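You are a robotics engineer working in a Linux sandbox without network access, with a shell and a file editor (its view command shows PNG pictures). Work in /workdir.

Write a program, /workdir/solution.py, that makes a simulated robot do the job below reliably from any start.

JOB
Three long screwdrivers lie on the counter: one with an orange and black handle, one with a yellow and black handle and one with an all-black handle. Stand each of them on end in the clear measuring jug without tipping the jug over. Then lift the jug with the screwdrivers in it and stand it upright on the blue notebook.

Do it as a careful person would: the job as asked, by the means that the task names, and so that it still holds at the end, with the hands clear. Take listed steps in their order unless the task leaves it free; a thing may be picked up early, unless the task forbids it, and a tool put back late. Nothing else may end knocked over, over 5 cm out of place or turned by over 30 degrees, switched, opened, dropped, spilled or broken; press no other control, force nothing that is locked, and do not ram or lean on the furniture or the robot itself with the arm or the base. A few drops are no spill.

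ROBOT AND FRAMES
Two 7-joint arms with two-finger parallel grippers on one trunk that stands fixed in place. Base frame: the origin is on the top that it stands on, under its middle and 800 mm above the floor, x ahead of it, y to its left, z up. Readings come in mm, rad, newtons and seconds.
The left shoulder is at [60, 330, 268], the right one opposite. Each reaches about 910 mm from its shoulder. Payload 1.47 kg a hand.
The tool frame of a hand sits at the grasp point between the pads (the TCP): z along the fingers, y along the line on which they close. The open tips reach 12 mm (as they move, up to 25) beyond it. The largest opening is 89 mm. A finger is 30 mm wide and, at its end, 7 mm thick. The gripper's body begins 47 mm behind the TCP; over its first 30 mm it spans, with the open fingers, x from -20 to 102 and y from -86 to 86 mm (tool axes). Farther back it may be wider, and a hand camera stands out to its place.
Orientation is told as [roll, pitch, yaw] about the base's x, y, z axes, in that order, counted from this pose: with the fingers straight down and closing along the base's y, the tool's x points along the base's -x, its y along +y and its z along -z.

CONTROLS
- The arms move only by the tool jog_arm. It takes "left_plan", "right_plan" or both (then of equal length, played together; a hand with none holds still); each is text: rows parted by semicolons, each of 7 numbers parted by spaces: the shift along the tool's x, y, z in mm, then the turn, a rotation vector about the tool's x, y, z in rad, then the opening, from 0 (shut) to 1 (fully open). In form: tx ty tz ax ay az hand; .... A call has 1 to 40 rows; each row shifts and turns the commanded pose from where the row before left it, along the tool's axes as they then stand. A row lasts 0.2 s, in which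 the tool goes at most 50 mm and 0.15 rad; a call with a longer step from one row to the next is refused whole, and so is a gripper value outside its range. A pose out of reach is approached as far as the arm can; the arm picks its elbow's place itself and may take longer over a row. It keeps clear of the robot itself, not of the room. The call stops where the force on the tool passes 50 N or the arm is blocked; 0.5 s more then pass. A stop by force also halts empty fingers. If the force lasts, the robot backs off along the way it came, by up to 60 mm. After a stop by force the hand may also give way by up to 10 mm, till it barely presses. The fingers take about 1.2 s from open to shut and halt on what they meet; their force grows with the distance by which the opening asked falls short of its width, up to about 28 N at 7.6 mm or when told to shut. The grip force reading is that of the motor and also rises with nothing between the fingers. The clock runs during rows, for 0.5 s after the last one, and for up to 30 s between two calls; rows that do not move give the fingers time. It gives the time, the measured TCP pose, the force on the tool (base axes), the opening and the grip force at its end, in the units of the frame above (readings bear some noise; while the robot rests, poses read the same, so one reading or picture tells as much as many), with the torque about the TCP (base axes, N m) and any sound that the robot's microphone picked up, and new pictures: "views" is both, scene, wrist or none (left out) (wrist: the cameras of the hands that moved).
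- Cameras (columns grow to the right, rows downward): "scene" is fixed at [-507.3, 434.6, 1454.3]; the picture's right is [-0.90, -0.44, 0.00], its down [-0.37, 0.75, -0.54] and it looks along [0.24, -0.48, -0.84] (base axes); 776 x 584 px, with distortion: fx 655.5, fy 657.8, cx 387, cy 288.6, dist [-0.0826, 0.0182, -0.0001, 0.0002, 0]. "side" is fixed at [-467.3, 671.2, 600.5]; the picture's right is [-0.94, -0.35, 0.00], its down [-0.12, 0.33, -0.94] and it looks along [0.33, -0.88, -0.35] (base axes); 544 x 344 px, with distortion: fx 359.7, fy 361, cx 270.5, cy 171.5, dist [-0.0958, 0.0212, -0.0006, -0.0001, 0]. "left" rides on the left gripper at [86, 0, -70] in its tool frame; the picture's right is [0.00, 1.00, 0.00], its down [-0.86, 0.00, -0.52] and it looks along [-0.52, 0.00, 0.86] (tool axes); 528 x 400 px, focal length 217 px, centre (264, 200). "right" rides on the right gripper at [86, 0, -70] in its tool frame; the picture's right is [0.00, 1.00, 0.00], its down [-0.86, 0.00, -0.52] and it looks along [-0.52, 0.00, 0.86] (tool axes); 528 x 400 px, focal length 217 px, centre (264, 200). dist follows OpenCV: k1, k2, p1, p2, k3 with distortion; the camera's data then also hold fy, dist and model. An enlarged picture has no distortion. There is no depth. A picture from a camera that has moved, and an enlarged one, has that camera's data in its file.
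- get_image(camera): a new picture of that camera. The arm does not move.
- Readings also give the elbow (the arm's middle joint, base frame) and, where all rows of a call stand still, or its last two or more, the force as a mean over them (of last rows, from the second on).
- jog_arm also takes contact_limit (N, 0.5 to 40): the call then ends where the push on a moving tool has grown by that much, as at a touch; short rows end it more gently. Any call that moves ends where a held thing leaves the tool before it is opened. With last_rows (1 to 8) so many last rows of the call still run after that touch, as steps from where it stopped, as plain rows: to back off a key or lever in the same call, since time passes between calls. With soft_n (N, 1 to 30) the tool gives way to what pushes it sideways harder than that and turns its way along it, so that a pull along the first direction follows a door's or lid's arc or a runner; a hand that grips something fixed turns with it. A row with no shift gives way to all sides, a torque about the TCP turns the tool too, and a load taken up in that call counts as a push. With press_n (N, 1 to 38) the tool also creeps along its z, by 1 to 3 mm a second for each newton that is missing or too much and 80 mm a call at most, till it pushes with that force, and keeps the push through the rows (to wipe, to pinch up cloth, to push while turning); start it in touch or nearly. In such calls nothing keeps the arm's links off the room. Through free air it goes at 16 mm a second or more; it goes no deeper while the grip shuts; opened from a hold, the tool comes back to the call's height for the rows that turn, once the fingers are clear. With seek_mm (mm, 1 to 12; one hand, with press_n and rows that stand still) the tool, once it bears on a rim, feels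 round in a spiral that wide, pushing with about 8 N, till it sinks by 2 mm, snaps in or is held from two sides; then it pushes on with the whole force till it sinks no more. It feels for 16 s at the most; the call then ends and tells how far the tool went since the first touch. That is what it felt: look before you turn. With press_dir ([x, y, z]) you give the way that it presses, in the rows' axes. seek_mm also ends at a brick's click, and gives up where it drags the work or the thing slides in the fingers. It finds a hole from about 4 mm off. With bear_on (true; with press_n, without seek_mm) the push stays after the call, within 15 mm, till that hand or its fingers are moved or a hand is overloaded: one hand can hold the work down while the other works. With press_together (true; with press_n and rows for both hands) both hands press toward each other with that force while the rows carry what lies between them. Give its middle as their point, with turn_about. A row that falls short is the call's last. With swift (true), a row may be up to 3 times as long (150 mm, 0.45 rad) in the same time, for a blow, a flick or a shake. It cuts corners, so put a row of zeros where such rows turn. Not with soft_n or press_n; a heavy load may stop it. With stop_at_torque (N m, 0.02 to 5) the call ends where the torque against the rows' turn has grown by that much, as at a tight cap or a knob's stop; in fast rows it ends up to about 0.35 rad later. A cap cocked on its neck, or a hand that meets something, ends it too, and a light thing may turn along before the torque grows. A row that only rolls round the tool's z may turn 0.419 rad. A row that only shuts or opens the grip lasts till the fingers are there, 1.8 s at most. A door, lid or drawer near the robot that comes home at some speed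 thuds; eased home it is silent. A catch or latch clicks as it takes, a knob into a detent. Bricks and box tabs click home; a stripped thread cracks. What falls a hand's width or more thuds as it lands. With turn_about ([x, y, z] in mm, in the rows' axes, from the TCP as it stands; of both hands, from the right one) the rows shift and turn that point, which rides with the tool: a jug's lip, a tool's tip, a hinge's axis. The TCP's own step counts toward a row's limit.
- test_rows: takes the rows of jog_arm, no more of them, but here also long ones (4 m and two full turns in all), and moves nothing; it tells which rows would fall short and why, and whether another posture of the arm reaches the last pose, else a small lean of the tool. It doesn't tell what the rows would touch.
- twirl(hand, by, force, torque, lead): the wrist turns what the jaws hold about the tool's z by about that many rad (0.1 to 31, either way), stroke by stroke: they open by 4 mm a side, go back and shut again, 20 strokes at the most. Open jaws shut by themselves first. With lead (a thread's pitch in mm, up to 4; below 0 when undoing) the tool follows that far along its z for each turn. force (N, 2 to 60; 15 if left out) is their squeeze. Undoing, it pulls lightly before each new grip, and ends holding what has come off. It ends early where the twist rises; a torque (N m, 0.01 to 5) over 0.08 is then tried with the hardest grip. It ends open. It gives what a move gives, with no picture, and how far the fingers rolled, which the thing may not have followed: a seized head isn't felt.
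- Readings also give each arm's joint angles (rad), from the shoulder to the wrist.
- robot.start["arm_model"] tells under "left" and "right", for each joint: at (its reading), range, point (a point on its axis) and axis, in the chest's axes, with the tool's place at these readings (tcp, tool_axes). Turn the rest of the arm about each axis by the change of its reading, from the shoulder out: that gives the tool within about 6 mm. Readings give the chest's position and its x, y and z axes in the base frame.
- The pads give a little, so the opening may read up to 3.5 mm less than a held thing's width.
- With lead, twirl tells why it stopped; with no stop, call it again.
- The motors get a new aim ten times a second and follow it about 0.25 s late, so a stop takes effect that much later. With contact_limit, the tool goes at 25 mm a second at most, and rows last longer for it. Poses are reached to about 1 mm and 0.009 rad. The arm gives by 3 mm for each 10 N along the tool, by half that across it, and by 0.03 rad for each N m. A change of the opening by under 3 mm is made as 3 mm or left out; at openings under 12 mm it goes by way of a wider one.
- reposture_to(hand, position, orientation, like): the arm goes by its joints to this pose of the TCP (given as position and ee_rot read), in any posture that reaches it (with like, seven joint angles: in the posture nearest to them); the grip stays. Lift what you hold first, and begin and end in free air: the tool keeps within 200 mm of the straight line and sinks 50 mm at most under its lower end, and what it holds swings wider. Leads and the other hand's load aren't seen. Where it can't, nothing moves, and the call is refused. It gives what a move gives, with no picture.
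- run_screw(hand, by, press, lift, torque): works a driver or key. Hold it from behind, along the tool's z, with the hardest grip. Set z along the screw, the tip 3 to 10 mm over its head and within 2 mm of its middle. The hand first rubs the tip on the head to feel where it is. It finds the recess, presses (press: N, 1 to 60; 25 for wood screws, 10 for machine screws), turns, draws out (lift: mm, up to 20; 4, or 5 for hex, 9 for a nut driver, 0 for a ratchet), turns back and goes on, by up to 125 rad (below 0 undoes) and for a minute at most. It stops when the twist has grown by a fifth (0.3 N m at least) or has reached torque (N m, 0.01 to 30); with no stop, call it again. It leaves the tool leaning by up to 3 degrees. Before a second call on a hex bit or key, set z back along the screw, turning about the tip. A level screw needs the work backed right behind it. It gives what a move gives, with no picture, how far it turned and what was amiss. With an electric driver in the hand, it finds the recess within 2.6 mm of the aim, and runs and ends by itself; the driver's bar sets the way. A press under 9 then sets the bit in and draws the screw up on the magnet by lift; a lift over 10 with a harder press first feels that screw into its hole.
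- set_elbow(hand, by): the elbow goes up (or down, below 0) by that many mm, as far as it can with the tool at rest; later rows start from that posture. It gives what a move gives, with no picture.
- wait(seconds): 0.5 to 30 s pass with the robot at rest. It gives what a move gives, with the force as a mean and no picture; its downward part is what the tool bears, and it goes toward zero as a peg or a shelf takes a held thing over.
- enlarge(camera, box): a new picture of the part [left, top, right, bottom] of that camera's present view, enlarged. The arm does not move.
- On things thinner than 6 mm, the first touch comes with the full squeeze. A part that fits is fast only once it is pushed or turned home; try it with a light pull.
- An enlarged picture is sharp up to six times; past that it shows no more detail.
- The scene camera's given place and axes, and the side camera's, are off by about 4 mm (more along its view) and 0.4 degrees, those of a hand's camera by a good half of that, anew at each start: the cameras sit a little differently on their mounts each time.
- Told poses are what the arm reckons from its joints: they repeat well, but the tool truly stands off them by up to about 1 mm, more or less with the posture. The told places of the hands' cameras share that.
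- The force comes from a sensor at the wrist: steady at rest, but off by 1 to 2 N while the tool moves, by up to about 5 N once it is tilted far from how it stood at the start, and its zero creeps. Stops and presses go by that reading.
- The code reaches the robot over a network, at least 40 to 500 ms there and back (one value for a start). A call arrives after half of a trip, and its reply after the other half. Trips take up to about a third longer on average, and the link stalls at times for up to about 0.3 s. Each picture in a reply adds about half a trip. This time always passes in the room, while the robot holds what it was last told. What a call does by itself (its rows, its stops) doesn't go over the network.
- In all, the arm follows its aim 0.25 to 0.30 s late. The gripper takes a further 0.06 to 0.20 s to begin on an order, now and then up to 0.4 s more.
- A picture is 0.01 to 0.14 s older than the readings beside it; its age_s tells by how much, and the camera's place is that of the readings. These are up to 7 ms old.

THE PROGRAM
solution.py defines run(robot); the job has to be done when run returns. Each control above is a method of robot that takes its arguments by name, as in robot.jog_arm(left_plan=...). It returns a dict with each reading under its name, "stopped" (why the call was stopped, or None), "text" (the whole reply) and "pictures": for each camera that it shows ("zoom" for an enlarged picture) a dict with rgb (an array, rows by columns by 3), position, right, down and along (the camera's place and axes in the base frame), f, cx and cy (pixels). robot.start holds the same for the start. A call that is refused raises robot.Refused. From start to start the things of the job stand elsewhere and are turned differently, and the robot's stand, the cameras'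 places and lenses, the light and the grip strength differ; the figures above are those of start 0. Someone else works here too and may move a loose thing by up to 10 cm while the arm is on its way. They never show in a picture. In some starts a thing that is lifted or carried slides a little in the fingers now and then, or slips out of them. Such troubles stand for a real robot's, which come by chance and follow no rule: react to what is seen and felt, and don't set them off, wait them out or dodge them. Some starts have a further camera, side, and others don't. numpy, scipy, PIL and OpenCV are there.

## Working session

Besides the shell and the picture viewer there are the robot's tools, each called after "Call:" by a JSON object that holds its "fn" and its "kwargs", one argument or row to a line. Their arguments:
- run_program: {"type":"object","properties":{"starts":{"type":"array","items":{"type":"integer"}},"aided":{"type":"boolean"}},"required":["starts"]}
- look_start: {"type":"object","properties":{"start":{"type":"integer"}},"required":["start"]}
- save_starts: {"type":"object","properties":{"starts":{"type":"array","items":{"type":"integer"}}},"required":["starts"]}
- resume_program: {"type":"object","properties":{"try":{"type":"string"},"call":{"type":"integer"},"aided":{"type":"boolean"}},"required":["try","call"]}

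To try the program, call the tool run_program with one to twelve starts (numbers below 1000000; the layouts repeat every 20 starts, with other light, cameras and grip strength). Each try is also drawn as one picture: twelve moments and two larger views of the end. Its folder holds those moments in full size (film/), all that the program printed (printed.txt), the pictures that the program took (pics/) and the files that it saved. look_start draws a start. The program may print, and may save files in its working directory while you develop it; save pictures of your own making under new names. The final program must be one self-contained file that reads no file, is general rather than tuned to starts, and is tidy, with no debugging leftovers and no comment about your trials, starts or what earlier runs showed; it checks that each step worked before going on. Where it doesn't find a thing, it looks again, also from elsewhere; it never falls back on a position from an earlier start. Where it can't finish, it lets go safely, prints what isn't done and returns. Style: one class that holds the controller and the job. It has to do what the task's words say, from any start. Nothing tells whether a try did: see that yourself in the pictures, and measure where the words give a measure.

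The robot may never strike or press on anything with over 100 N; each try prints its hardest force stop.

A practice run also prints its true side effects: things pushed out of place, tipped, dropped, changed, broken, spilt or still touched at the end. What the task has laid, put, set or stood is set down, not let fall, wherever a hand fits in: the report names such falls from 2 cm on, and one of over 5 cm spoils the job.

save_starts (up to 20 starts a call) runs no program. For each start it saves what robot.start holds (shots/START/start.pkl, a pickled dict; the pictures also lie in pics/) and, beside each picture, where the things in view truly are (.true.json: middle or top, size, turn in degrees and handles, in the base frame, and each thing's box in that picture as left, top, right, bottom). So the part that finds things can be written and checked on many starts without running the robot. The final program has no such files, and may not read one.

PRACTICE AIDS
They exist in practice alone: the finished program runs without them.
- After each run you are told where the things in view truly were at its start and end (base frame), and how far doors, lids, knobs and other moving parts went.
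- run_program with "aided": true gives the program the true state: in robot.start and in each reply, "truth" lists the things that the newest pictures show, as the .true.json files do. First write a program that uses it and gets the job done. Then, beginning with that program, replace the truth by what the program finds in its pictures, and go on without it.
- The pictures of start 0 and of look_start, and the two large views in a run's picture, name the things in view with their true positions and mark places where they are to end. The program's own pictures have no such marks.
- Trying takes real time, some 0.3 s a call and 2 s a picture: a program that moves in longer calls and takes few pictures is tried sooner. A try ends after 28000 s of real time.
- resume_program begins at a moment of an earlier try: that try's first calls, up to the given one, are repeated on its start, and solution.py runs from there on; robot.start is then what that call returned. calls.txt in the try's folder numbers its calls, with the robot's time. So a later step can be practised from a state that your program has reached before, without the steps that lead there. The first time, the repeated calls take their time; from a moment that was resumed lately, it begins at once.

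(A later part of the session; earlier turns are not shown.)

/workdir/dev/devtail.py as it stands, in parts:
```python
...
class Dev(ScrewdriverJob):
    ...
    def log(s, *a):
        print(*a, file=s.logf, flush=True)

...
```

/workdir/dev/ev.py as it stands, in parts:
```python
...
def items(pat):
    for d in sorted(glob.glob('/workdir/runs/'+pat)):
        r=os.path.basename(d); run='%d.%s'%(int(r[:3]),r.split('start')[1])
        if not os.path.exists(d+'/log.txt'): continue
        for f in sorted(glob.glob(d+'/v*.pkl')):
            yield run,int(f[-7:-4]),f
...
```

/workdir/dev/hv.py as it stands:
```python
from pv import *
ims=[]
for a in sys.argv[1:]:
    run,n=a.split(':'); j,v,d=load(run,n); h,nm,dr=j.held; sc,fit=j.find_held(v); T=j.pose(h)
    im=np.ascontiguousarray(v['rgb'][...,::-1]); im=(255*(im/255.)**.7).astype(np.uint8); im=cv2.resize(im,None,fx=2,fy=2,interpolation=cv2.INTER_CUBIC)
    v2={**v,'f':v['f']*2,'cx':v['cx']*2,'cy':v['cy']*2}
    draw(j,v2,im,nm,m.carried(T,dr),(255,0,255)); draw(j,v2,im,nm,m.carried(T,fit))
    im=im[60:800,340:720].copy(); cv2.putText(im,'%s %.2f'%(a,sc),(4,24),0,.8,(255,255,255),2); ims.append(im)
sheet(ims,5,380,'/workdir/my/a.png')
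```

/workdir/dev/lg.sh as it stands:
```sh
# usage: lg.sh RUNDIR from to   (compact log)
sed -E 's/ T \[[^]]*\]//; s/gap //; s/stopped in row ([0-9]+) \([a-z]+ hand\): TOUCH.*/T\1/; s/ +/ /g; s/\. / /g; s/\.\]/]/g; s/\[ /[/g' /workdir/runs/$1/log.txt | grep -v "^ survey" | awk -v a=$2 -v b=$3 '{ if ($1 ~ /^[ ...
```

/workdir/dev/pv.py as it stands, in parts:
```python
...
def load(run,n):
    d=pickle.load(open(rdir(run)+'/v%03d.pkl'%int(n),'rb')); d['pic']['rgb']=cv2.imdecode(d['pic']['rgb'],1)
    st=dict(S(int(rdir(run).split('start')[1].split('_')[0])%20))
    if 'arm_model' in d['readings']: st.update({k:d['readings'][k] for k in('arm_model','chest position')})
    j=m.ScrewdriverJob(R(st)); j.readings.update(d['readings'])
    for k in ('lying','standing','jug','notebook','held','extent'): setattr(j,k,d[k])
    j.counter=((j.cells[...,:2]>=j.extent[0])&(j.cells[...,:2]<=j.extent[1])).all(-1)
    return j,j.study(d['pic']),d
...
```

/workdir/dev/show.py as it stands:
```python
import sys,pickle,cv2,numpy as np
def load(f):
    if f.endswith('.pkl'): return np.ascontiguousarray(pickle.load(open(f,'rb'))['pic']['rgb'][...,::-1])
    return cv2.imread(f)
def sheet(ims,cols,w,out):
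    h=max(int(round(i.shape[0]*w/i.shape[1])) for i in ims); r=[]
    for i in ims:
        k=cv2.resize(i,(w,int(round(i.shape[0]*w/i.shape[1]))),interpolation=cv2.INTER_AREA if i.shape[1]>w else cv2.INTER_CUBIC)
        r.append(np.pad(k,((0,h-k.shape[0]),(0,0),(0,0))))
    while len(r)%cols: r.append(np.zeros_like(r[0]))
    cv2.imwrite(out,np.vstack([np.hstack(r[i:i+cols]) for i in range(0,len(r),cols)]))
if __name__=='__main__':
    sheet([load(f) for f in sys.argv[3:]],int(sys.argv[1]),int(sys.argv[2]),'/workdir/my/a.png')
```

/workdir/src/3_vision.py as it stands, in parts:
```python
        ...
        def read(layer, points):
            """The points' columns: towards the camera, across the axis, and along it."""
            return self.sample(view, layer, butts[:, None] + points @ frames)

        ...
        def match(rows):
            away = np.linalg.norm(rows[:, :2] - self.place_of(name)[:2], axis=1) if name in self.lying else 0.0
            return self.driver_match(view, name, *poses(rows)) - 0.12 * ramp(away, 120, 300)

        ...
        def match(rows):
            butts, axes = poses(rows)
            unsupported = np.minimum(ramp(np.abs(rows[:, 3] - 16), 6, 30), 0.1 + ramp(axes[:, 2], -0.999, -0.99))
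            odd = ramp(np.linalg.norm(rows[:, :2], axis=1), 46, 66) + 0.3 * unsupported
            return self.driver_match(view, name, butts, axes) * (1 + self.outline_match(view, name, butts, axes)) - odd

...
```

View /workdir/my/a.png

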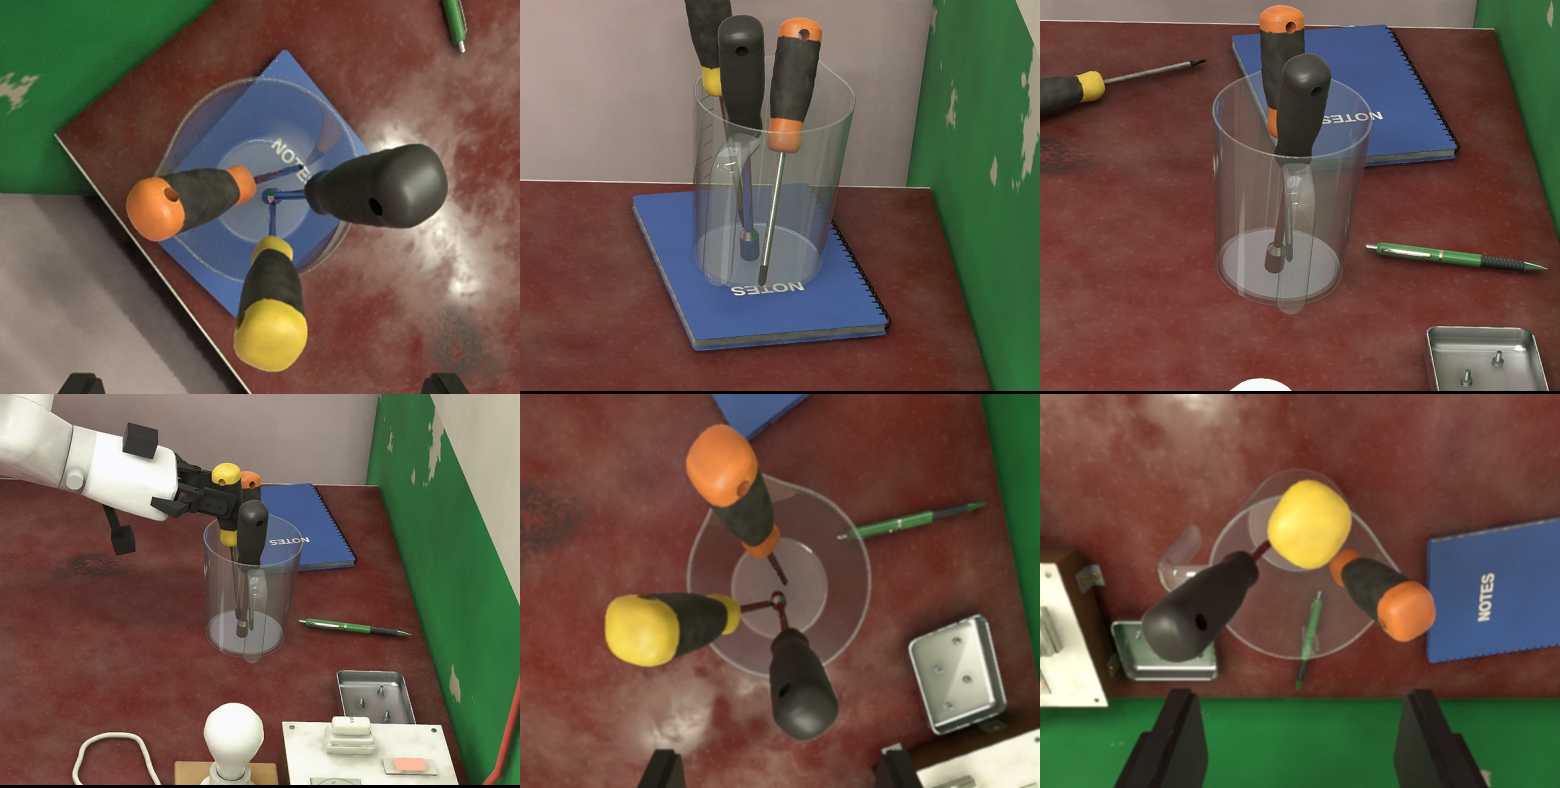

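```bash
cd /workdir; cat > dev/land.py <<'E'
import sys,glob,re,numpy as np
out=[]
for f in sorted(glob.glob('/workdir/runs/%s/log.txt'%sys.argv[1])):
    L=open(f).read().split('\n'); z0=None; task=''
    for i,l in enumerate(L):
        if l.startswith('TASK'): task=l.split()[2]; z0=None
        m=re.match(r'(\d+) jog . (\S+) \[\s*(\S+)\s+(\S+)\s+([-\d.]+)',l)
        if l.startswith('   held'): held=l.strip()
        if not m: continue
        z=float(m[5])
        if m[2]=='stand_in_jug/glide' and 'lim 4' in l: z0=z if 'STOP' not in l else None; h=held; zz=z; n=0
        elif m[2]=='lower/glide' and z0 is not None: zz=z; n+=1
        elif z0 is not None and m[2] in('let_go/set_opening','stand_in_jug/glide'):
            out.append((zz-(z0-35),f.split('/')[-2],m[1],task,m[2][:6],n,h)); z0=None
out.sort()
v=np.array([o[0] for o in out]); print(len(v),np.percentile(v,[0,2,10,50,90,98,100]))
for o in out[:6]+out[-12:]: print(*o)
E
python dev/land.py '01[3-9]*'
```

```text
89 [-1.   -0.24  2.    5.    8.   19.68 35.  ]
-1.0 019_start46 160 orange let_go 1 held 153 0.85 flip +1 slant 101 tip change 3 along 0
-1.0 019_start48 30 black let_go 1 held 23 0.84 flip +1 slant 54 tip change 1 along -0
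0.0 017_start28 46 black let_go 1 held 39 0.84 flip +1 slant 54 tip change 2 along 1
1.0 013_start26 31 yellow let_go 1 held 24 0.78 flip +1 slant 102 tip change 1 along -0
1.0 017_start22 31 yellow let_go 1 held 24 1.08 flip +1 slant 88 tip change 3 along -0
2.0 017_start25 56 black let_go 1 held 49 0.75 flip +1 slant 54 tip change 2 along -1
7.0 019_start50 98 black let_go 1 held 91 0.85 flip +1 slant 85 tip change 4 along 1
8.0 017_start30 92 black let_go 1 held 85 0.65 flip +1 slant 101 tip change 2 along -0
8.0 019_start44 31 yellow let_go 1 held 24 1.11 flip +1 slant 60 tip change 4 along 2
8.0 019_start48 67 yellow let_go 1 held 60 0.93 flip +1 slant 99 tip change 1 along -0
9.0 013_start26 161 orange let_go 1 held 154 0.97 flip +1 slant 86 tip change 0 along 0
9.0 019_start48 105 orange let_go 2 held 97 1.04 flip +1 slant 81 tip change 1 along -1
10.0 019_start45 61 black let_go 1 held 54 0.76 flip +1 slant 61 tip change 7 along 0
10.0 019_start45 94 orange let_go 1 held 87 1.02 flip +1 slant 82 tip change 2 along 0
12.0 013_start24 99 orange let_go 2 held 91 1.00 flip +1 slant 88 tip change 2 along -0
18.0 017_start38 85 orange let_go 1 held 78 0.95 flip +1 slant 87 tip change 1 along 1
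25.0 019_start46 201 yellow let_go 2 held 193 1.01 flip +1 slant 70 tip change 3 along -0
35.0 019_start41 28 yellow stand_ 1 held 22 0.76 flip +1 slant 85 tip change 3 along -0
```

```bash
cd /workdir; bash dev/lg.sh 019_start46 9 52 150; python dev/hv.py 19.46:36 19.46:38 19.46:46 19.46:50 19.46:89 19.46:91
```

```text
11 rep l handle_driver/pick_up [155 -88 184] 88.8 F [-0.9, -0.2, 0.2] dq 0.01 
12 rep l handle_driver/pick_up [102 -90 121] 88.8 F [-0.7, 0.1, 0.1] dq 0.06 
13 jog l pick_up/set_opening [102 -90 121] 62.0 F [-0.5, 0.1, -0.2] rows 1 lim None 
 lying 14 fine_aim 0.58 change [8 -2 0]
15 jog l pick_up/glide [102 -90 87] 62.0 F [-0.5, 0.3, 0.0] rows 3 lim None 
16 jog l pick_up/glide [103 -91 36] 62.0 F [-0.4, 0.0, 0.6] rows 13 lim 5 
17 jog l pick_up/set_opening [103 -91 36] 0.0 F [-0.3, 0.2, 0.5] rows 1 lim None 
18 jog l pick_up/set_opening [103 -91 36] 62.4 F [-0.5, 0.2, 0.3] rows 1 lim None 
19 jog l pick_up/glide [102 -90 121] 62.4 F [-0.2, -0.2, -0.4] rows 8 lim None 
SETBACK RuntimeError('the yellow screwdriver is not well between the fingers')
TASK handle_driver yellow 19
20 jog l take_hand/set_opening [101 -90 121] 88.4 F [-0.4, 0.2, -0.1] rows 1 lim None 
 plan look_at 29 [0.4, 0.6, 0.7]
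21 rep l inspect/look_at [453 28 310] 88.4 F [0.0, 0.5, -0.5] dq 0.04 
 jug 24 inspect_jug 0.79 [3 2] 
 jug 25 jug_in_scene 0.64 [-10 16] 
 in jug []
 plan look_at 39 [0.5, 0.6, 0.6]
26 rep l inspect/look_at [98 -26 257] 88.4 F [0.5, 0.6, -0.4] dq 0.02 
 plan pick_up 40 [3.1, 2.9, 3.0]
29 rep l handle_driver/pick_up [189 -2 118] 88.4 F [-0.7, -0.6, 0.1] dq 0.05 
30 jog l pick_up/set_opening [189 -2 117] 62.4 F [-0.7, 0.0, 0.3] rows 1 lim None 
 lying 31 fine_aim 0.59 change [5 0 0]
32 jog l pick_up/glide [168 0 83] 62.4 F [-0.8, 0.0, 0.3] rows 3 lim None 
33 jog l pick_up/glide [139 3 33] 62.4 F [-1.0, -0.2, 0.2] rows 15 lim 5 
34 jog l pick_up/set_opening [139 3 33] 34.0 F [-0.6, 0.1, 0.4] rows 1 lim None 
35 jog l pick_up/glide [188 -2 118] 34.0 F [-0.8, -0.3, -0.8] rows 9 lim None 
37 wait [-0.7, 0.0, -1.0] [0.01, -0.05, 0.01] [-0.1, -0.1, 0.1] [0.01, -0.01, 0.0]
 held 37 0.54 flip +1 slant 120 tip change 58 along -5
39 wait [-1.0, -0.1, -0.7] [0.03, -0.12, 0.0] [-0.3, -0.1, 0.1] [0.01, -0.04, 0.01]
 held 39 0.66 flip +1 slant 135 tip change 0 along -0
 plan lay_down 0 []
SETBACK RuntimeError('the left arm finds no way')
TASK handle_driver yellow 39
 plan look_at 22 [0.7, 0.7, 0.8]
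40 rep l inspect/look_at [398 -43 208] 34.0 F [-1.0, -0.8, -1.6] dq 0.03 
41 rep l inspect/look_at [600 29 322] 34.0 F [-0.5, -0.8, -1.8] dq 0.04 
 jug 44 inspect_jug 0.81 [-8 1] 
 jug 45 jug_in_scene 0.60 [-2 14] 
 in jug []
47 wait [-0.5, -0.7, -1.8] [0.04, -0.1, 0.05] [-0.1, -0.1, 0.1] [0.01, -0.01, 0.0]
 held 47 0.47 flip +1 slant 135 tip change 115 along -32
49 wait [-0.6, -0.7, -1.7] [0.06, -0.11, 0.06] [0.0, -0.1, 0.2] [0.02, 0.0, 0.0]
 held 49 0.45 flip +1 slant 135 tip change 115 along -33
 plan lay_down 0 []
SETBACK RuntimeError('the left arm finds no way')
TASK handle_driver yellow 49
51 wait [-0.7, -0.6, -1.9] [0.03, -0.13, 0.07] [0.0, 0.0, 0.1] [0.0, 0.01, 0.0]
 held 51 0.45 flip +1 slant 135 tip change 3 along -3
 plan lay_down 0 []
SETBACK RuntimeError('the left arm finds no way')
TASK handle_driver yellow 51
 plan look_at 29 [0.4, 0.5, 0.7]
52 rep l inspect/look_at [590 37 322] 34.0 F [-0.2, -0.6, -1.5] dq 0.00 
 jug 55 inspect_jug 0.82 [0 -1] 
 jug 56 jug_in_scene 0.62 [-2 16] 
 in jug []
```

View /workdir/my/a.png

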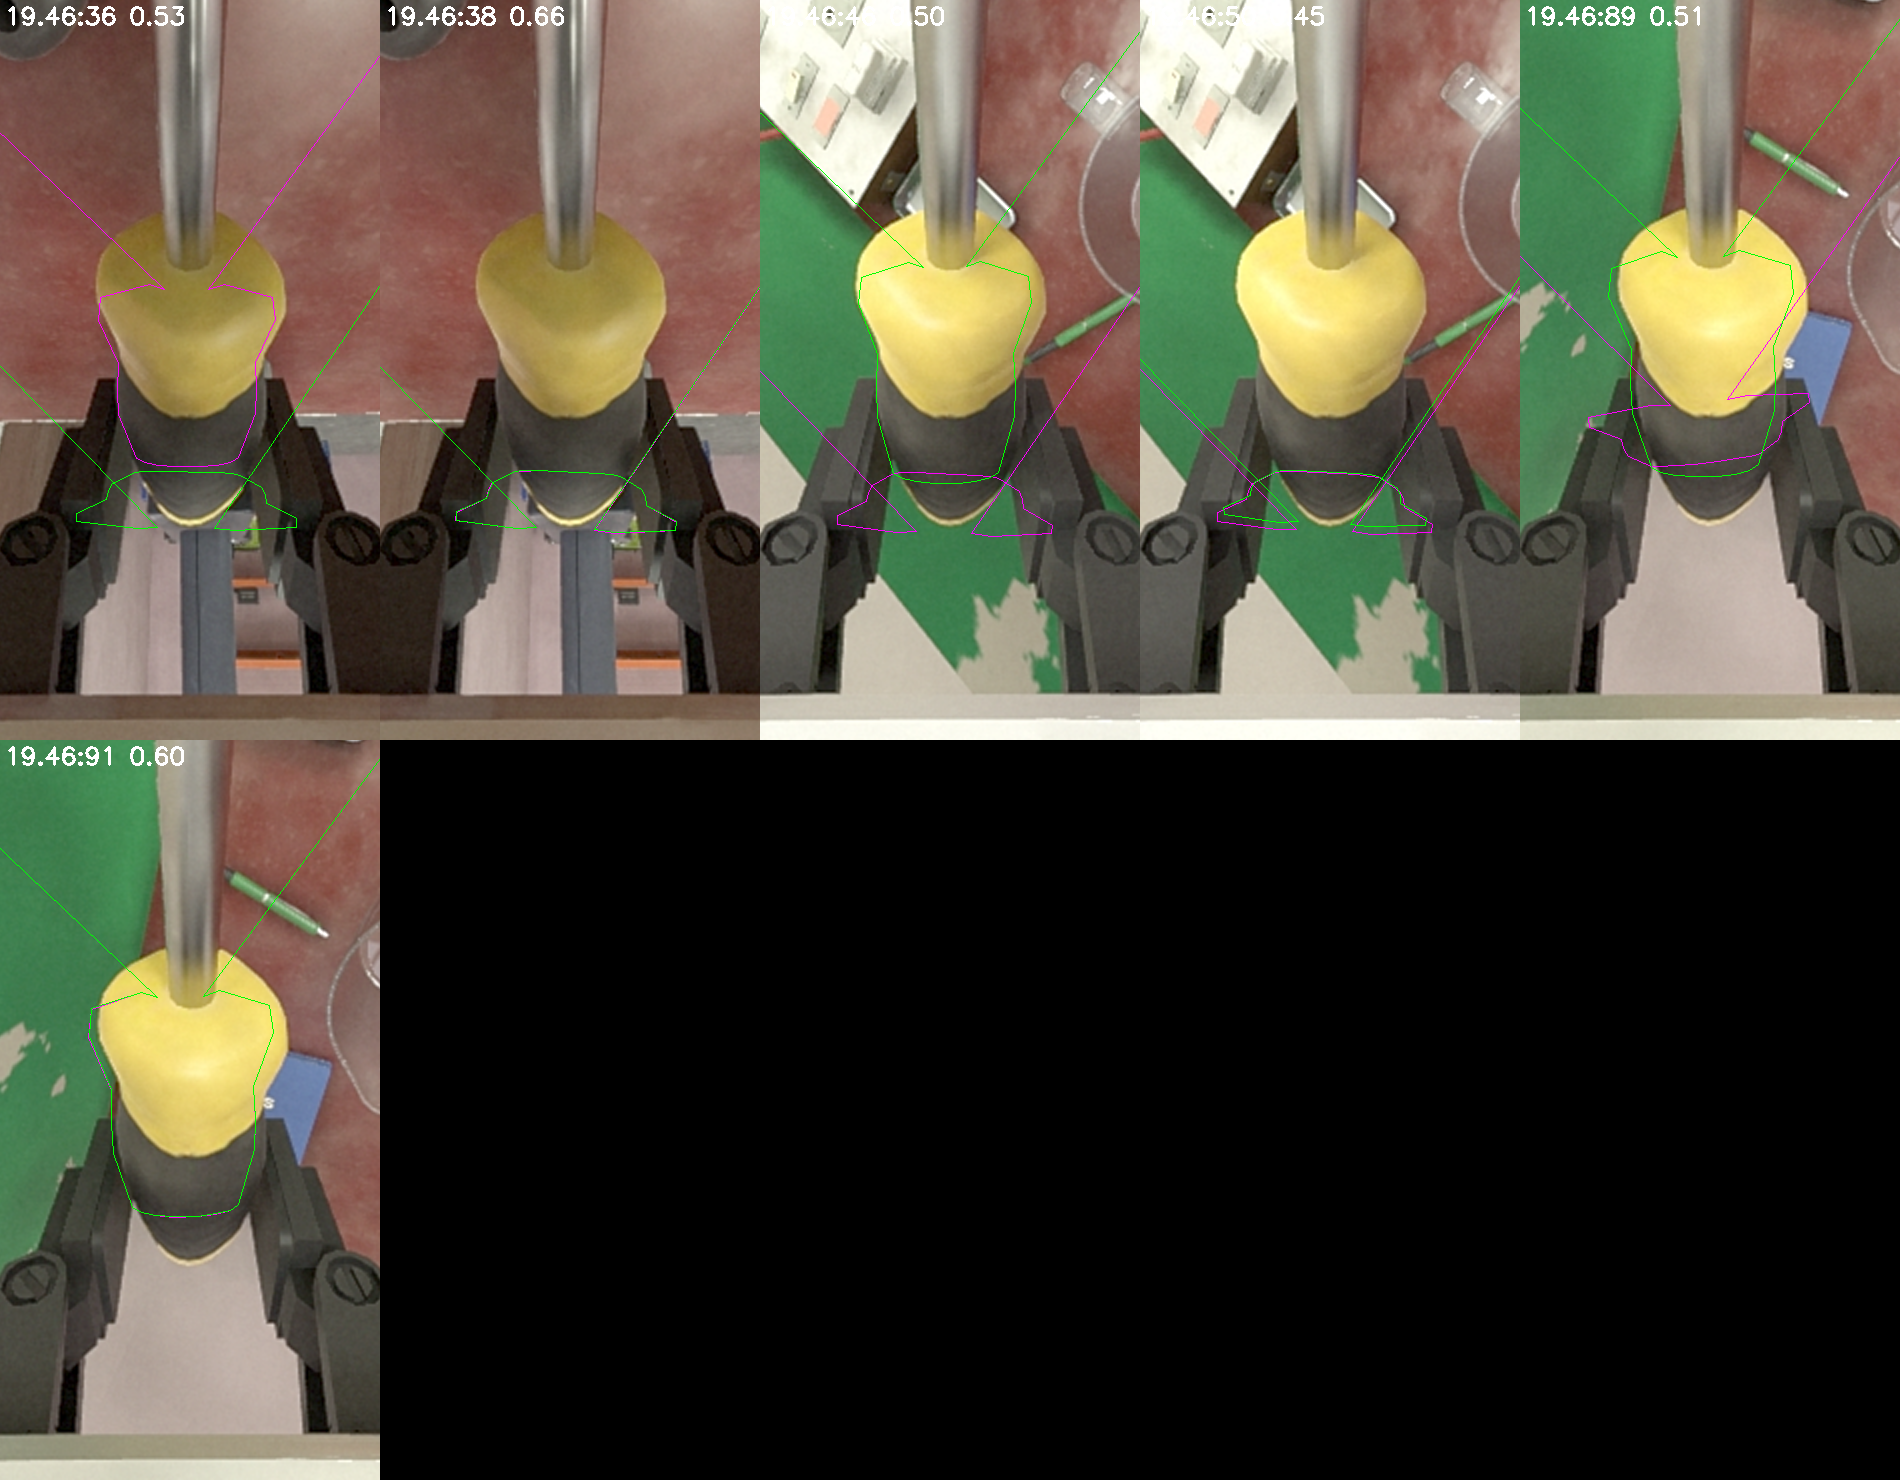

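```bash
cd /workdir; bash dev/lg.sh 017_start38 78 92 170 | grep -v rep; echo; bash dev/lg.sh 019_start41 18 100 150 | grep -v " rep \|plan look\|wait"
```

```text
80 jog l stand_in_jug/glide [475 54 204] 32.0 F [0.4, -0.3, -0.6] rows 29 lim 4 
81 wait [0.3, -0.2, -0.8] [-0.13, -0.03, 0.08] [0.0, 0.3, 0.2] [-0.04, 0.0, 0.0]
82 jog l lower/glide [475 55 187] 32.0 F [1.0, 0.0, -0.3] rows 30 lim 1.5 STOP T12
83 wait [0.8, -0.1, 0.0] [-0.15, -0.05, 0.04] [-0.1, 0.2, 0.1] [-0.05, -0.01, 0.0]
 jug 84 jug_in_scene 0.49 [6 -2] [jug [-8 2] yaw 1 z 0/0 tilt 0]
85 jog l let_go/set_opening [475 54 187] 60.1 F [0.5, -0.2, -0.2] rows 1 lim None 
86 jog l stand_in_jug/glide [404 56 250] 60.1 F [0.5, -0.1, -0.2] rows 12 lim None 
 plan look_at 33 [0.7, 0.7, 0.8]
 jug 90 inspect_jug 0.53 [0 1] [jug [-2 -1] yaw 5 z 0/0 tilt 0]
 standing 90 0.51 [orange grip [2 -8 247] tip [-8 -1 247] ] side 106 lean 8 tip [-11 19]
 standing 90 0.56 [yellow grip [-1 0 2] tip [-8 11 3] ] side 11 lean 9 tip [19 -2]
 standing 90 0.53 [black grip [1 2 -2] tip [4 26 3] ] side -97 lean 9 tip [-13 -34]
 jug 91 jug_in_scene 0.43 [6 -2] [jug [-8 1] yaw 1 z 0/0 tilt 0]
 in jug ['black', 'yellow', 'orange']
TASK handle_jug 91
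92 jog l take_hand/set_opening [441 44 312] 88.8 F [-0.4, -0.4, -0.3] rows 1 lim None 
 plan look_at 38 [0.5, 0.6, 0.8]

 held 18 0.71 flip +1 slant 120 tip change 80 along -26
 plan bring_over_jug 30 [3.5, 3.5, 3.6]
 held 22 0.76 flip +1 slant 85 tip change 3 along -0
 jug 23 jug_in_scene 0.64 [-6 2] 
24 jog r stand_in_jug/glide [-470 -408 208] 33.5 F [-1.2, -5.4, -2.7] rows 18 lim 4 
26 jog r lower/glide [-469 -407 208] 33.5 F [-1.3, -4.1, -3.2] rows 30 lim 1.5 STOP T2
 jug 27 jug_in_scene 0.61 [-4 19] 
28 jog r stand_in_jug/glide [-470 -407 342] 33.5 F [-1.0, -4.2, -4.5] rows 14 lim None 
SETBACK RuntimeError('the jug has moved')
TASK handle_driver yellow 28
 jug 34 inspect_jug 0.62 [-1 5] 
 jug 35 jug_in_scene 0.62 [-5 -2] 
 in jug []
 held 37 0.69 flip +1 slant 87 tip change 2 along -0
 plan bring_over_jug 37 [3.8, 3.8, 3.8]
 held 42 0.77 flip +1 slant 87 tip change 12 along 2
 plan bring_over_jug 35 [2.8, 3.1, 3.1]
 held 45 0.69 flip +1 slant 84 tip change 1 along -0
 jug 46 jug_in_scene 0.63 [-5 -2] 
47 jog r stand_in_jug/glide [-467 -387 210] 32.0 F [-1.1, -4.6, -2.7] rows 18 lim 4 STOP T18
48 jog r stand_in_jug/glide [-466 -386 344] 32.0 F [-1.2, -4.2, -3.9] rows 14 lim None 
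SETBACK RuntimeError("the yellow screwdriver does not land on the jug's floor")
TASK handle_driver yellow 48
 jug 54 inspect_jug 0.63 [0 0] 
 jug 55 jug_in_scene 0.63 [-5 -2] 
 in jug []
 held 57 0.77 flip +1 slant 83 tip change 3 along -0
 plan bring_over_jug 39 [3.4, 3.5, 3.7]
 held 62 0.61 flip +1 slant 84 tip change 6 along 1
 jug 63 jug_in_scene 0.65 [-5 -2] 
64 jog r stand_in_jug/glide [-455 -364 275] 32.0 F [-1.1, -4.3, -4.1] rows 18 lim 4 STOP T11
65 jog r stand_in_jug/glide [-455 -364 343] 32.0 F [-1.2, -4.5, -4.1] rows 7 lim None 
SETBACK RuntimeError("the yellow screwdriver does not land on the jug's floor")
TASK handle_driver yellow 65
 held 67 0.62 flip +1 slant 82 tip change 1 along -0
 plan lay_down 35 [2.1, 2.3, 2.4]
70 jog r lay_down/glide [-128 -550 46] 32.0 F [-0.3, 0.2, 1.2] rows 5 lim 4 STOP T5
72 jog r lower/glide [-128 -550 46] 32.0 F [0.0, 0.2, 0.8] rows 22 lim 2 STOP T2
73 jog r let_go/set_opening [-128 -550 46] 62.4 F [-0.1, -0.1, 0.2] rows 1 lim None 
74 jog r lay_down/glide [-127 -550 98] 62.4 F [0.1, -0.2, 0.1] rows 3 lim None 
75 jog r take_hand/set_opening [-127 -550 97] 88.9 F [-0.1, -0.1, -0.1] rows 1 lim None 
 jug 80 inspect_jug 0.50 [2 0] 
 jug 81 jug_in_scene 0.62 [-6 1] 
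 in jug []
 plan pick_up 40 [0.4, 0.5, 0.9]
87 jog r pick_up/set_opening [-128 -540 117] 62.0 F [-0.6, 0.1, 0.0] rows 1 lim None 
 lying 88 fine_aim 0.87 change [1 0 0]
89 jog r pick_up/glide [-128 -540 82] 62.0 F [-0.6, -0.7, 0.2] rows 3 lim None 
90 jog r pick_up/glide [-128 -539 33] 62.0 F [-0.4, -0.2, 0.0] rows 13 lim 5 
91 jog r pick_up/set_opening [-129 -540 33] 33.9 F [-1.0, -0.4, 0.2] rows 1 lim None 
92 jog r pick_up/glide [-128 -540 117] 33.9 F [0.0, -0.1, -0.9] rows 7 lim None 
 held 94 0.80 flip +1 slant 62 tip change 10 along 0
 plan bring_over_jug 40 [2.1, 2.2, 2.2]
 held 98 1.01 flip +1 slant 60 tip change 7 along -0
 jug 99 jug_in_scene 0.61 [-6 1] 
100 jog r stand_in_jug/glide [-448 -310 226] 33.5 F [-0.4, -1.7, -2.4] rows 18 lim 4 
```

```bash
cd /workdir; cat dev/hv.py; bash dev/lg.sh 019_start41 9 18 150; python dev/hv.py 19.41:17 19.41:21 19.41:44 19.41:61 19.41:97; python - <<'E'
import cv2
a=cv2.imread('/workdir/my/a.png'); print(a.shape); cv2.imwrite('/workdir/my/a.png',cv2.resize(a,None,fx=.7,fy=.7,interpolation=cv2.INTER_AREA))
E
```

```text
from pv import *
ims=[]
for a in sys.argv[1:]:
    run,n=a.split(':'); j,v,d=load(run,n); h,nm,dr=j.held; sc,fit=j.find_held(v); T=j.pose(h)
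    im=np.ascontiguousarray(v['rgb'][...,::-1]); im=(255*(im/255.)**.7).astype(np.uint8); im=cv2.resize(im,None,fx=2,fy=2,interpolation=cv2.INTER_CUBIC)
    v2={**v,'f':v['f']*2,'cx':v['cx']*2,'cy':v['cy']*2}
    draw(j,v2,im,nm,m.carried(T,dr),(255,0,255)); draw(j,v2,im,nm,m.carried(T,fit))
    im=im[60:800,340:720].copy(); cv2.putText(im,'%s %.2f'%(a,sc),(4,24),0,.8,(255,255,255),2); ims.append(im)
sheet(ims,5,380,'/workdir/my/a.png')
10 rep r handle_driver/pick_up [-131 -402 117] 88.9 F [0.2, -0.7, 0.0] dq 0.03 
11 jog r pick_up/set_opening [-131 -402 117] 62.0 F [0.2, -0.7, 0.0] rows 1 lim None 
 lying 12 fine_aim 0.48 change [3 -1 0]
13 jog r pick_up/glide [-131 -404 83] 62.0 F [0.0, -1.0, -0.2] rows 3 lim None 
14 jog r pick_up/glide [-130 -404 33] 62.0 F [-0.3, -0.6, 0.3] rows 13 lim 5 
15 jog r pick_up/set_opening [-130 -404 33] 33.9 F [-0.2, -0.6, 0.7] rows 1 lim None 
16 jog r pick_up/glide [-131 -404 117] 33.9 F [-0.4, -0.7, -0.8] rows 8 lim None 
18 wait [0.1, 0.1, 0.0] [-0.01, 0.01, 0.01] [-0.1, -0.6, -1.0] [0.08, -0.1, 0.05]
 held 18 0.71 flip +1 slant 120 tip change 80 along -26
 plan bring_over_jug 30 [3.5, 3.5, 3.6]
(740, 1900, 3)
```

View /workdir/my/a.png

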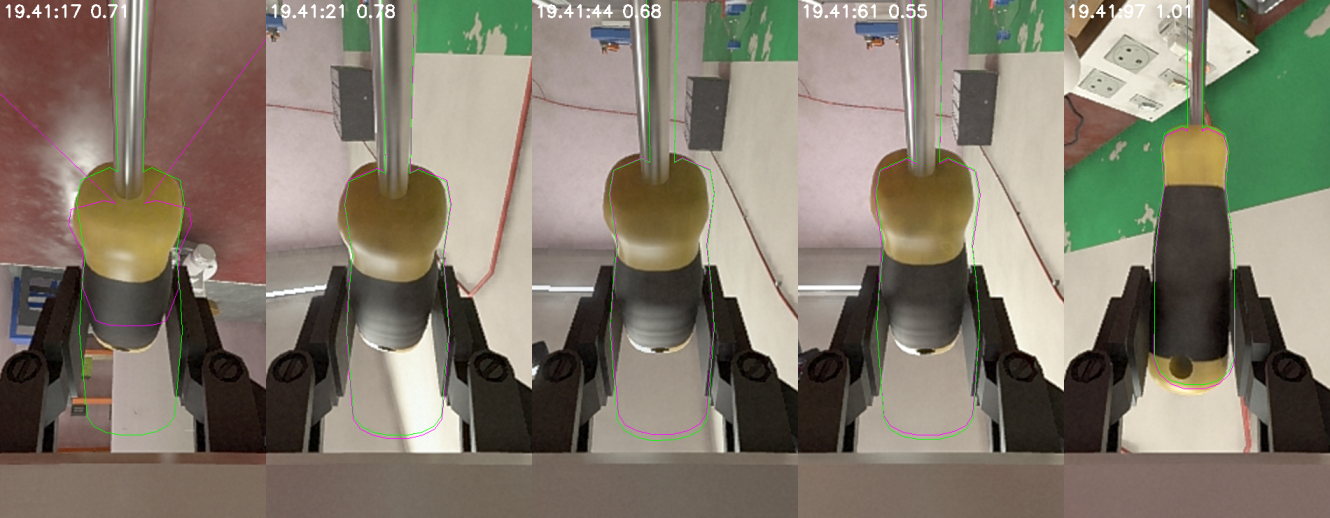

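```bash
cd /workdir; grep -H "^   held" runs/01[0-9]*/log.txt | sed 's/runs\///; s/\/log.txt://' | awk '$11>22' | cut -c1-90; echo; grep -h "^   held" runs/01[3-9]*/log.txt | awk '{s=int($7/10)*10; k=$5" "s; n[k]++; t[k]+=$3} END{for(k in n) print k, n[k], t[k]/n[k]}' | sort -k1,1 -k2n; grep -n "held" dev/ev2.py | head
```

```text
010_start3   held 122 0.12 flip +1 slant 42 tip change 165 along -104
010_start3   held 127 0.34 flip +1 slant 42 tip change 96 along -12
010_start3   held 172 0.49 flip +1 slant 105 tip change 45 along 14
010_start3   held 173 0.53 flip +1 slant 105 tip change 47 along -7
010_start3   held 193 0.86 flip +1 slant 90 tip change 27 along -4
010_start3   held 206 0.79 flip +1 slant 90 tip change 27 along -4
010_start7   held 104 0.29 flip -1 slant 72 tip change 72 along -17
010_start7   held 107 0.31 flip -1 slant 72 tip change 81 along -23
013_start21   held 79 0.61 flip +1 slant 81 tip change 23 along -2
013_start23   held 17 0.21 flip +1 slant 42 tip change 86 along -23
013_start23   held 18 0.20 flip +1 slant 42 tip change 85 along -24
013_start23   held 77 0.70 flip +1 slant 62 tip change 25 along -3
013_start24   held 49 0.66 flip +1 slant 90 tip change 27 along -8
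013_start27   held 19 0.36 flip +1 slant 120 tip change 83 along 1
013_start27   held 20 0.39 flip +1 slant 120 tip change 84 along -5
017_start25   held 46 0.68 flip +1 slant 62 tip change 34 along 1
017_start29   held 176 0.49 flip +1 slant 72 tip change 24 along -4
017_start29   held 195 0.52 flip +1 slant 72 tip change 28 along -3
017_start29   held 196 0.52 flip +1 slant 72 tip change 29 along -3
017_start29   held 232 0.48 flip +1 slant 72 tip change 30 along -4
017_start29   held 233 0.49 flip +1 slant 72 tip change 30 along -4
017_start31   held 78 0.69 flip +1 slant 62 tip change 37 along -6
017_start33   held 111 0.64 flip +1 slant 62 tip change 74 along -4
017_start34   held 18 0.46 flip +1 slant 62 tip change 35 along -7
017_start34   held 19 0.45 flip +1 slant 62 tip change 38 along -8
017_start37   held 101 0.24 flip +1 slant 81 tip change 170 along -63
017_start37   held 102 0.31 flip +1 slant 81 tip change 182 along -65
017_start37   held 121 0.51 flip +1 slant 81 tip change 26 along -2
017_start37   held 122 0.52 flip +1 slant 81 tip change 25 along -3
017_start37   held 144 0.48 flip +1 slant 72 tip change 44 along -5
017_start37   held 145 0.47 flip +1 slant 72 tip change 42 along -4
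017_start37   held 199 0.48 flip +1 slant 81 tip change 38 along -2
017_start37   held 200 0.49 flip +1 slant 81 tip change 40 along -2
017_start37   held 218 0.52 flip +1 slant 72 tip change 42 along -4
017_start37   held 219 0.54 flip +1 slant 72 tip change 36 along -3
017_start37   held 238 0.37 flip +1 slant 62 tip change 56 along -9
017_start37   held 239 0.37 flip +1 slant 62 tip change 44 along -7
017_start37   held 278 0.40 flip +1 slant 72 tip change 48 along -5
017_start37   held 279 0.38 flip +1 slant 72 tip change 50 along -5
017_start37   held 298 0.46 flip +1 slant 81 tip change 46 along -7
017_start37   held 299 0.42 flip +1 slant 81 tip change 39 along -6
017_start39   held 81 1.01 flip +1 slant 75 tip change 25 along 5
018_start24   held 66 0.48 flip +1 slant 105 tip change 59 along -14
018_start24   held 68 0.46 flip +1 slant 105 tip change 65 along -19
018_start25   held 119 0.82 flip +1 slant 72 tip change 24 along -1
018_start30   held 168 0.64 flip +1 slant 120 tip change 41 along -5
018_start37   held 82 0.78 flip +1 slant 105 tip change 58 along -19
018_start37   held 86 0.53 flip +1 slant 78 tip change 59 along -14
018_start37   held 100 0.43 flip +1 slant 53 tip change 68 along -20
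018_start37   held 102 0.44 flip +1 slant 53 tip change 62 along -19
019_start40   held 20 0.60 flip +1 slant 72 tip change 46 along -3
019_start41   held 18 0.71 flip +1 slant 120 tip change 80 along -26
019_start43   held 48 0.14 flip +1 slant 42 tip change 65 along -9
019_start43   held 50 0.15 flip +1 slant 42 tip change 66 along -10
019_start44   held 60 0.67 flip +1 slant 120 tip change 38 along -0
019_start46   held 37 0.54 flip +1 slant 120 tip change 58 along -5
019_start46   held 47 0.47 flip +1 slant 135 tip change 115 along -32
019_start46   held 49 0.45 flip +1 slant 135 tip change 115 along -33
019_start46   held 90 0.51 flip +1 slant 130 tip change 46 along -8
019_start47   held 20 0.38 flip +1 slant 120 tip change 86 along -21
019_start47   held 22 0.39 flip +1 slant 120 tip change 104 along -40
019_start48   held 19 0.62 flip +1 slant 62 tip change 27 along -0
019_start50   held 87 0.74 flip +1 slant 90 tip change 24 along -7
019_start51   held 56 0.60 flip +1 slant 72 tip change 30 along -2
019_start51   held 97 0.64 flip +1 slant 62 tip change 23 along -1

+1 40 5 0.286
+1 50 35 0.793714
+1 60 71 0.781549
+1 70 108 0.789907
+1 80 60 0.798167
+1 90 19 0.852632
+1 100 25 0.7356
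+1 110 4 0.6025
+1 120 13 0.534615
+1 130 12 0.5125
-1 90 1 0.6
-1 100 1 0.53
33:            if nm in j.standing or (j.held and j.held[1]==nm): continue
38:if kind=='held':
42:        if not(d['held'] and d['cam'] in('left','right') and d['why'][-1] in('check_jug_in_place','check_grip','measure_held')): continue
43:        j,v,d=load(run,n); h,nm,dr=j.held; sc,fit=j.find_held(v); T=j.pose(h); L=LEN[nm]
54:if kind=='held2':
57:        if not(d['held'] and d['cam'] in('left','right') and d['why'][-1] in('check_jug_in_place','check_grip','measure_held')): continue
58:        j,v,d=load(run,n); h,nm,(b,a)=j.held; L=LEN[nm]; out=[]; ac=np.cross([0,1,0],a); g=b-(b@a)*a
60:            A=np.cos(dp)*a+np.sin(dp)*ac; j.held=(h,nm,(g+dz*ac+(b@a+ds)*A,A)); sc,fit=j.find_held(v); e=fit[0]+L*fit[1]-b-L*a
```

```bash
cd /workdir; cat >> dev/hv.py <<'E'
a=cv2.imread('/workdir/my/a.png'); cv2.imwrite('/workdir/my/a.png',cv2.resize(a,None,fx=.65,fy=.65,interpolation=cv2.INTER_AREA))
E
sed -i 's/^    run,n=a.split(.:.); j,v,d=load(run,n)/    run,n=a.split(":"); import os; n=n if os.path.exists(rdir(run)+"\/v%03d.pkl"%int(n)) else int(n)-1; j,v,d=load(run,n)/' dev/hv.py; python dev/hv.py 17.33:111 19.40:20 17.31:78 19.44:60 18.30:168 19.43:48 19.47:20 18.37:82 18.24:66 13.23:17
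```

```text
(no output)
```

View /workdir/my/a.png

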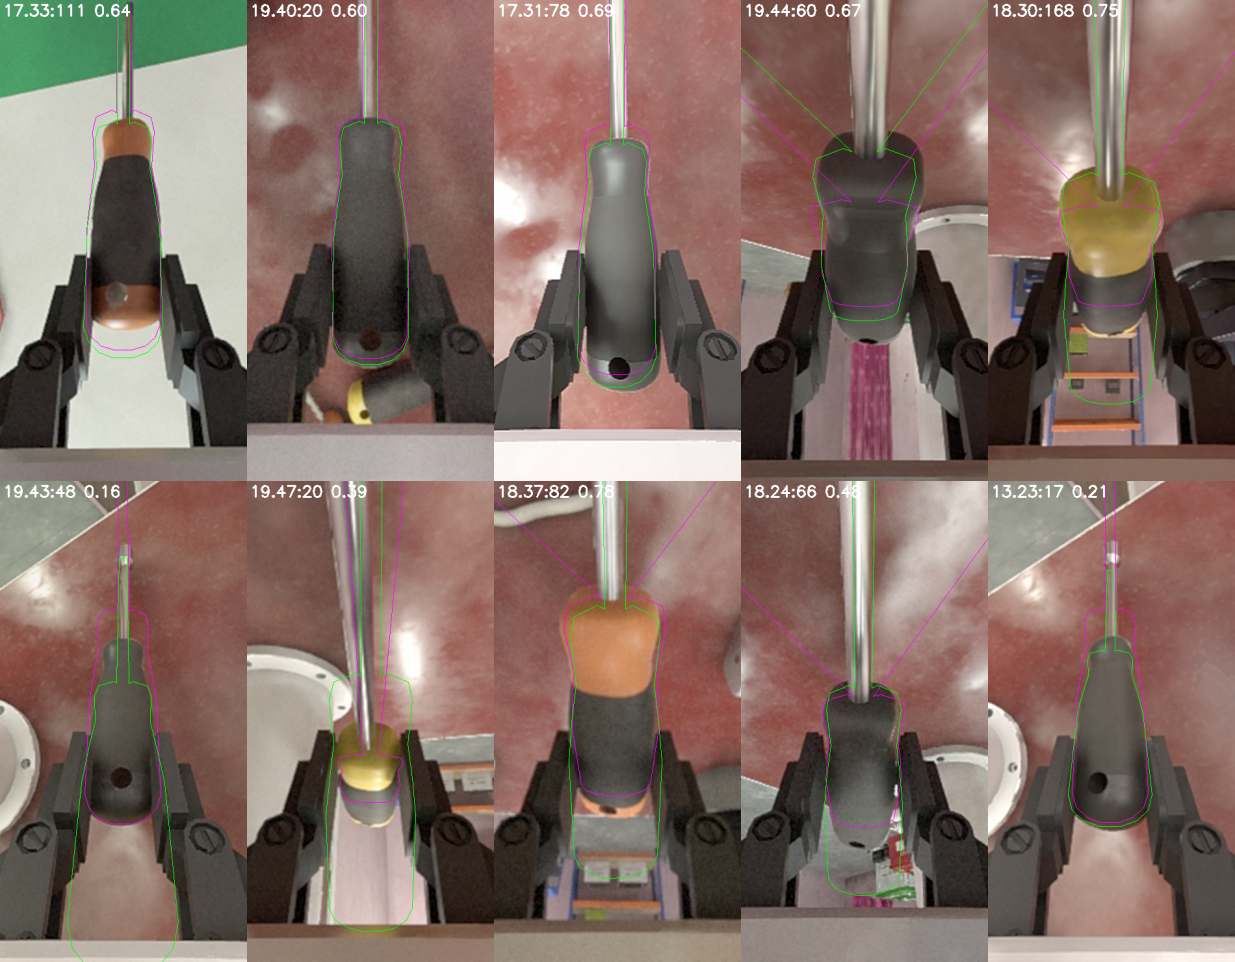

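```bash
cd /workdir; cat dev/vt.py | head -30; cat > dev/hset.py <<'E'
# builds the set of held pictures
from pv import *
import os,re
out=[]
for f in sorted(glob.glob('/workdir/runs/01[0-9]_start*/v*.pkl')):
    d=pickle.load(open(f,'rb'))
    if not(d['held'] and d['cam'] in('left','right') and d['why'][-1]=='measure_held'): continue
    r=re.search(r'(\d+)_start(\d+)[^/]*/v(\d+)',f); run='%d.%s'%(int(r[1]),r[2])
    h,nm,dr=d['held']
    if not 20<d['readings'][h+'_finger_gap']<39: continue
    log=open(os.path.dirname(f)+'/log.txt').read().split('\n'); n=int(r[3])
    prev=[l for l in log if re.match(r'\d+ (jog|rep)',l) and int(l.split()[0])<n]
    pn=int(prev[-1].split()[0]); first='pick_up/glide' in prev[-1] and pn==n-1
    out.append(dict(key='%s:%d'%(run,n),first=first,pic=d['pic'],held=d['held'],readings={k:v for k,v in d['readings'].items() if k not in('arm_model',)}))
pickle.dump(out,open('/workdir/my/hset.pkl','wb')); print(len(out),sum(o['first'] for o in out))
E
cd dev; python hset.py; ls -la ../my/hset.pkl
```

```text
import sys,json,pickle,time,types; sys.path.insert(0,'/workdir/dev')
import numpy as np, cv2
from show import sheet
np.set_printoptions(precision=2,suppress=True,linewidth=200)
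def module(parts=('1_head','2_motion','3_vision')):
    m=types.ModuleType('sol'); exec(compile(''.join(open(f'/workdir/src/{p}.py').read() for p in parts),'sol','exec'),m.__dict__); return m
S=lambda i: pickle.load(open(f'/workdir/shots/{i}/start.pkl','rb'))
def truth(i):
    T={}
    for c in ('scene','side','left','right'):
        try: T.update({t['name']:t for t in json.load(open(f'/workdir/shots/{i}/pics/000_{c}.true.json'))['things']})
        except FileNotFoundError: pass
    return T
NAMES={'orange':'cross screwdriver','yellow':'flat screwdriver','black':'nut driver'}
LEN={'orange':204,'yellow':214,'black':229}
def tdriver(T,n):
    t=T[NAMES[n]]; c=np.array(t['centre'],float); d=c-np.array(t['handles'][0]); d/=np.linalg.norm(d)
    if t['tilt']<10 and abs(d[2])<.2: y=np.radians(t['yaw']); d=np.array([np.cos(y),np.sin(y),0])
    return c-d*LEN[n]/2,d
def tjug(T):
    t=T['measuring jug']; y=np.radians(t['yaw']); return np.array([t['centre'][0]-15*np.cos(y),t['centre'][1]-15*np.sin(y),y,t['foot_top_z'][0]])
class R:
    class Refused(Exception): pass
    def __init__(s,st): s.start=st
def paint(v):
    im=v['bare'][...,None]*[40,40,120]+v['orange'][...,None]*[0,128,255]+v['yellow'][...,None]*[0,255,255]+v['black'][...,None]*[255,255,255]+v['blue'][...,None]*[255,0,0]+(1-v['seen'][...,None])*v['rgb'][...,::-1]*[.2,.5,.2]
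    return np.clip(im,0,255).astype(np.uint8)
if __name__=='__main__':
    m=module(); ims=[]
    for i in map(int,sys.argv[2:]):
355 119
-rw-r--r-- 1 agent agent 104875814 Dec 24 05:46 ../my/hset.pkl
```

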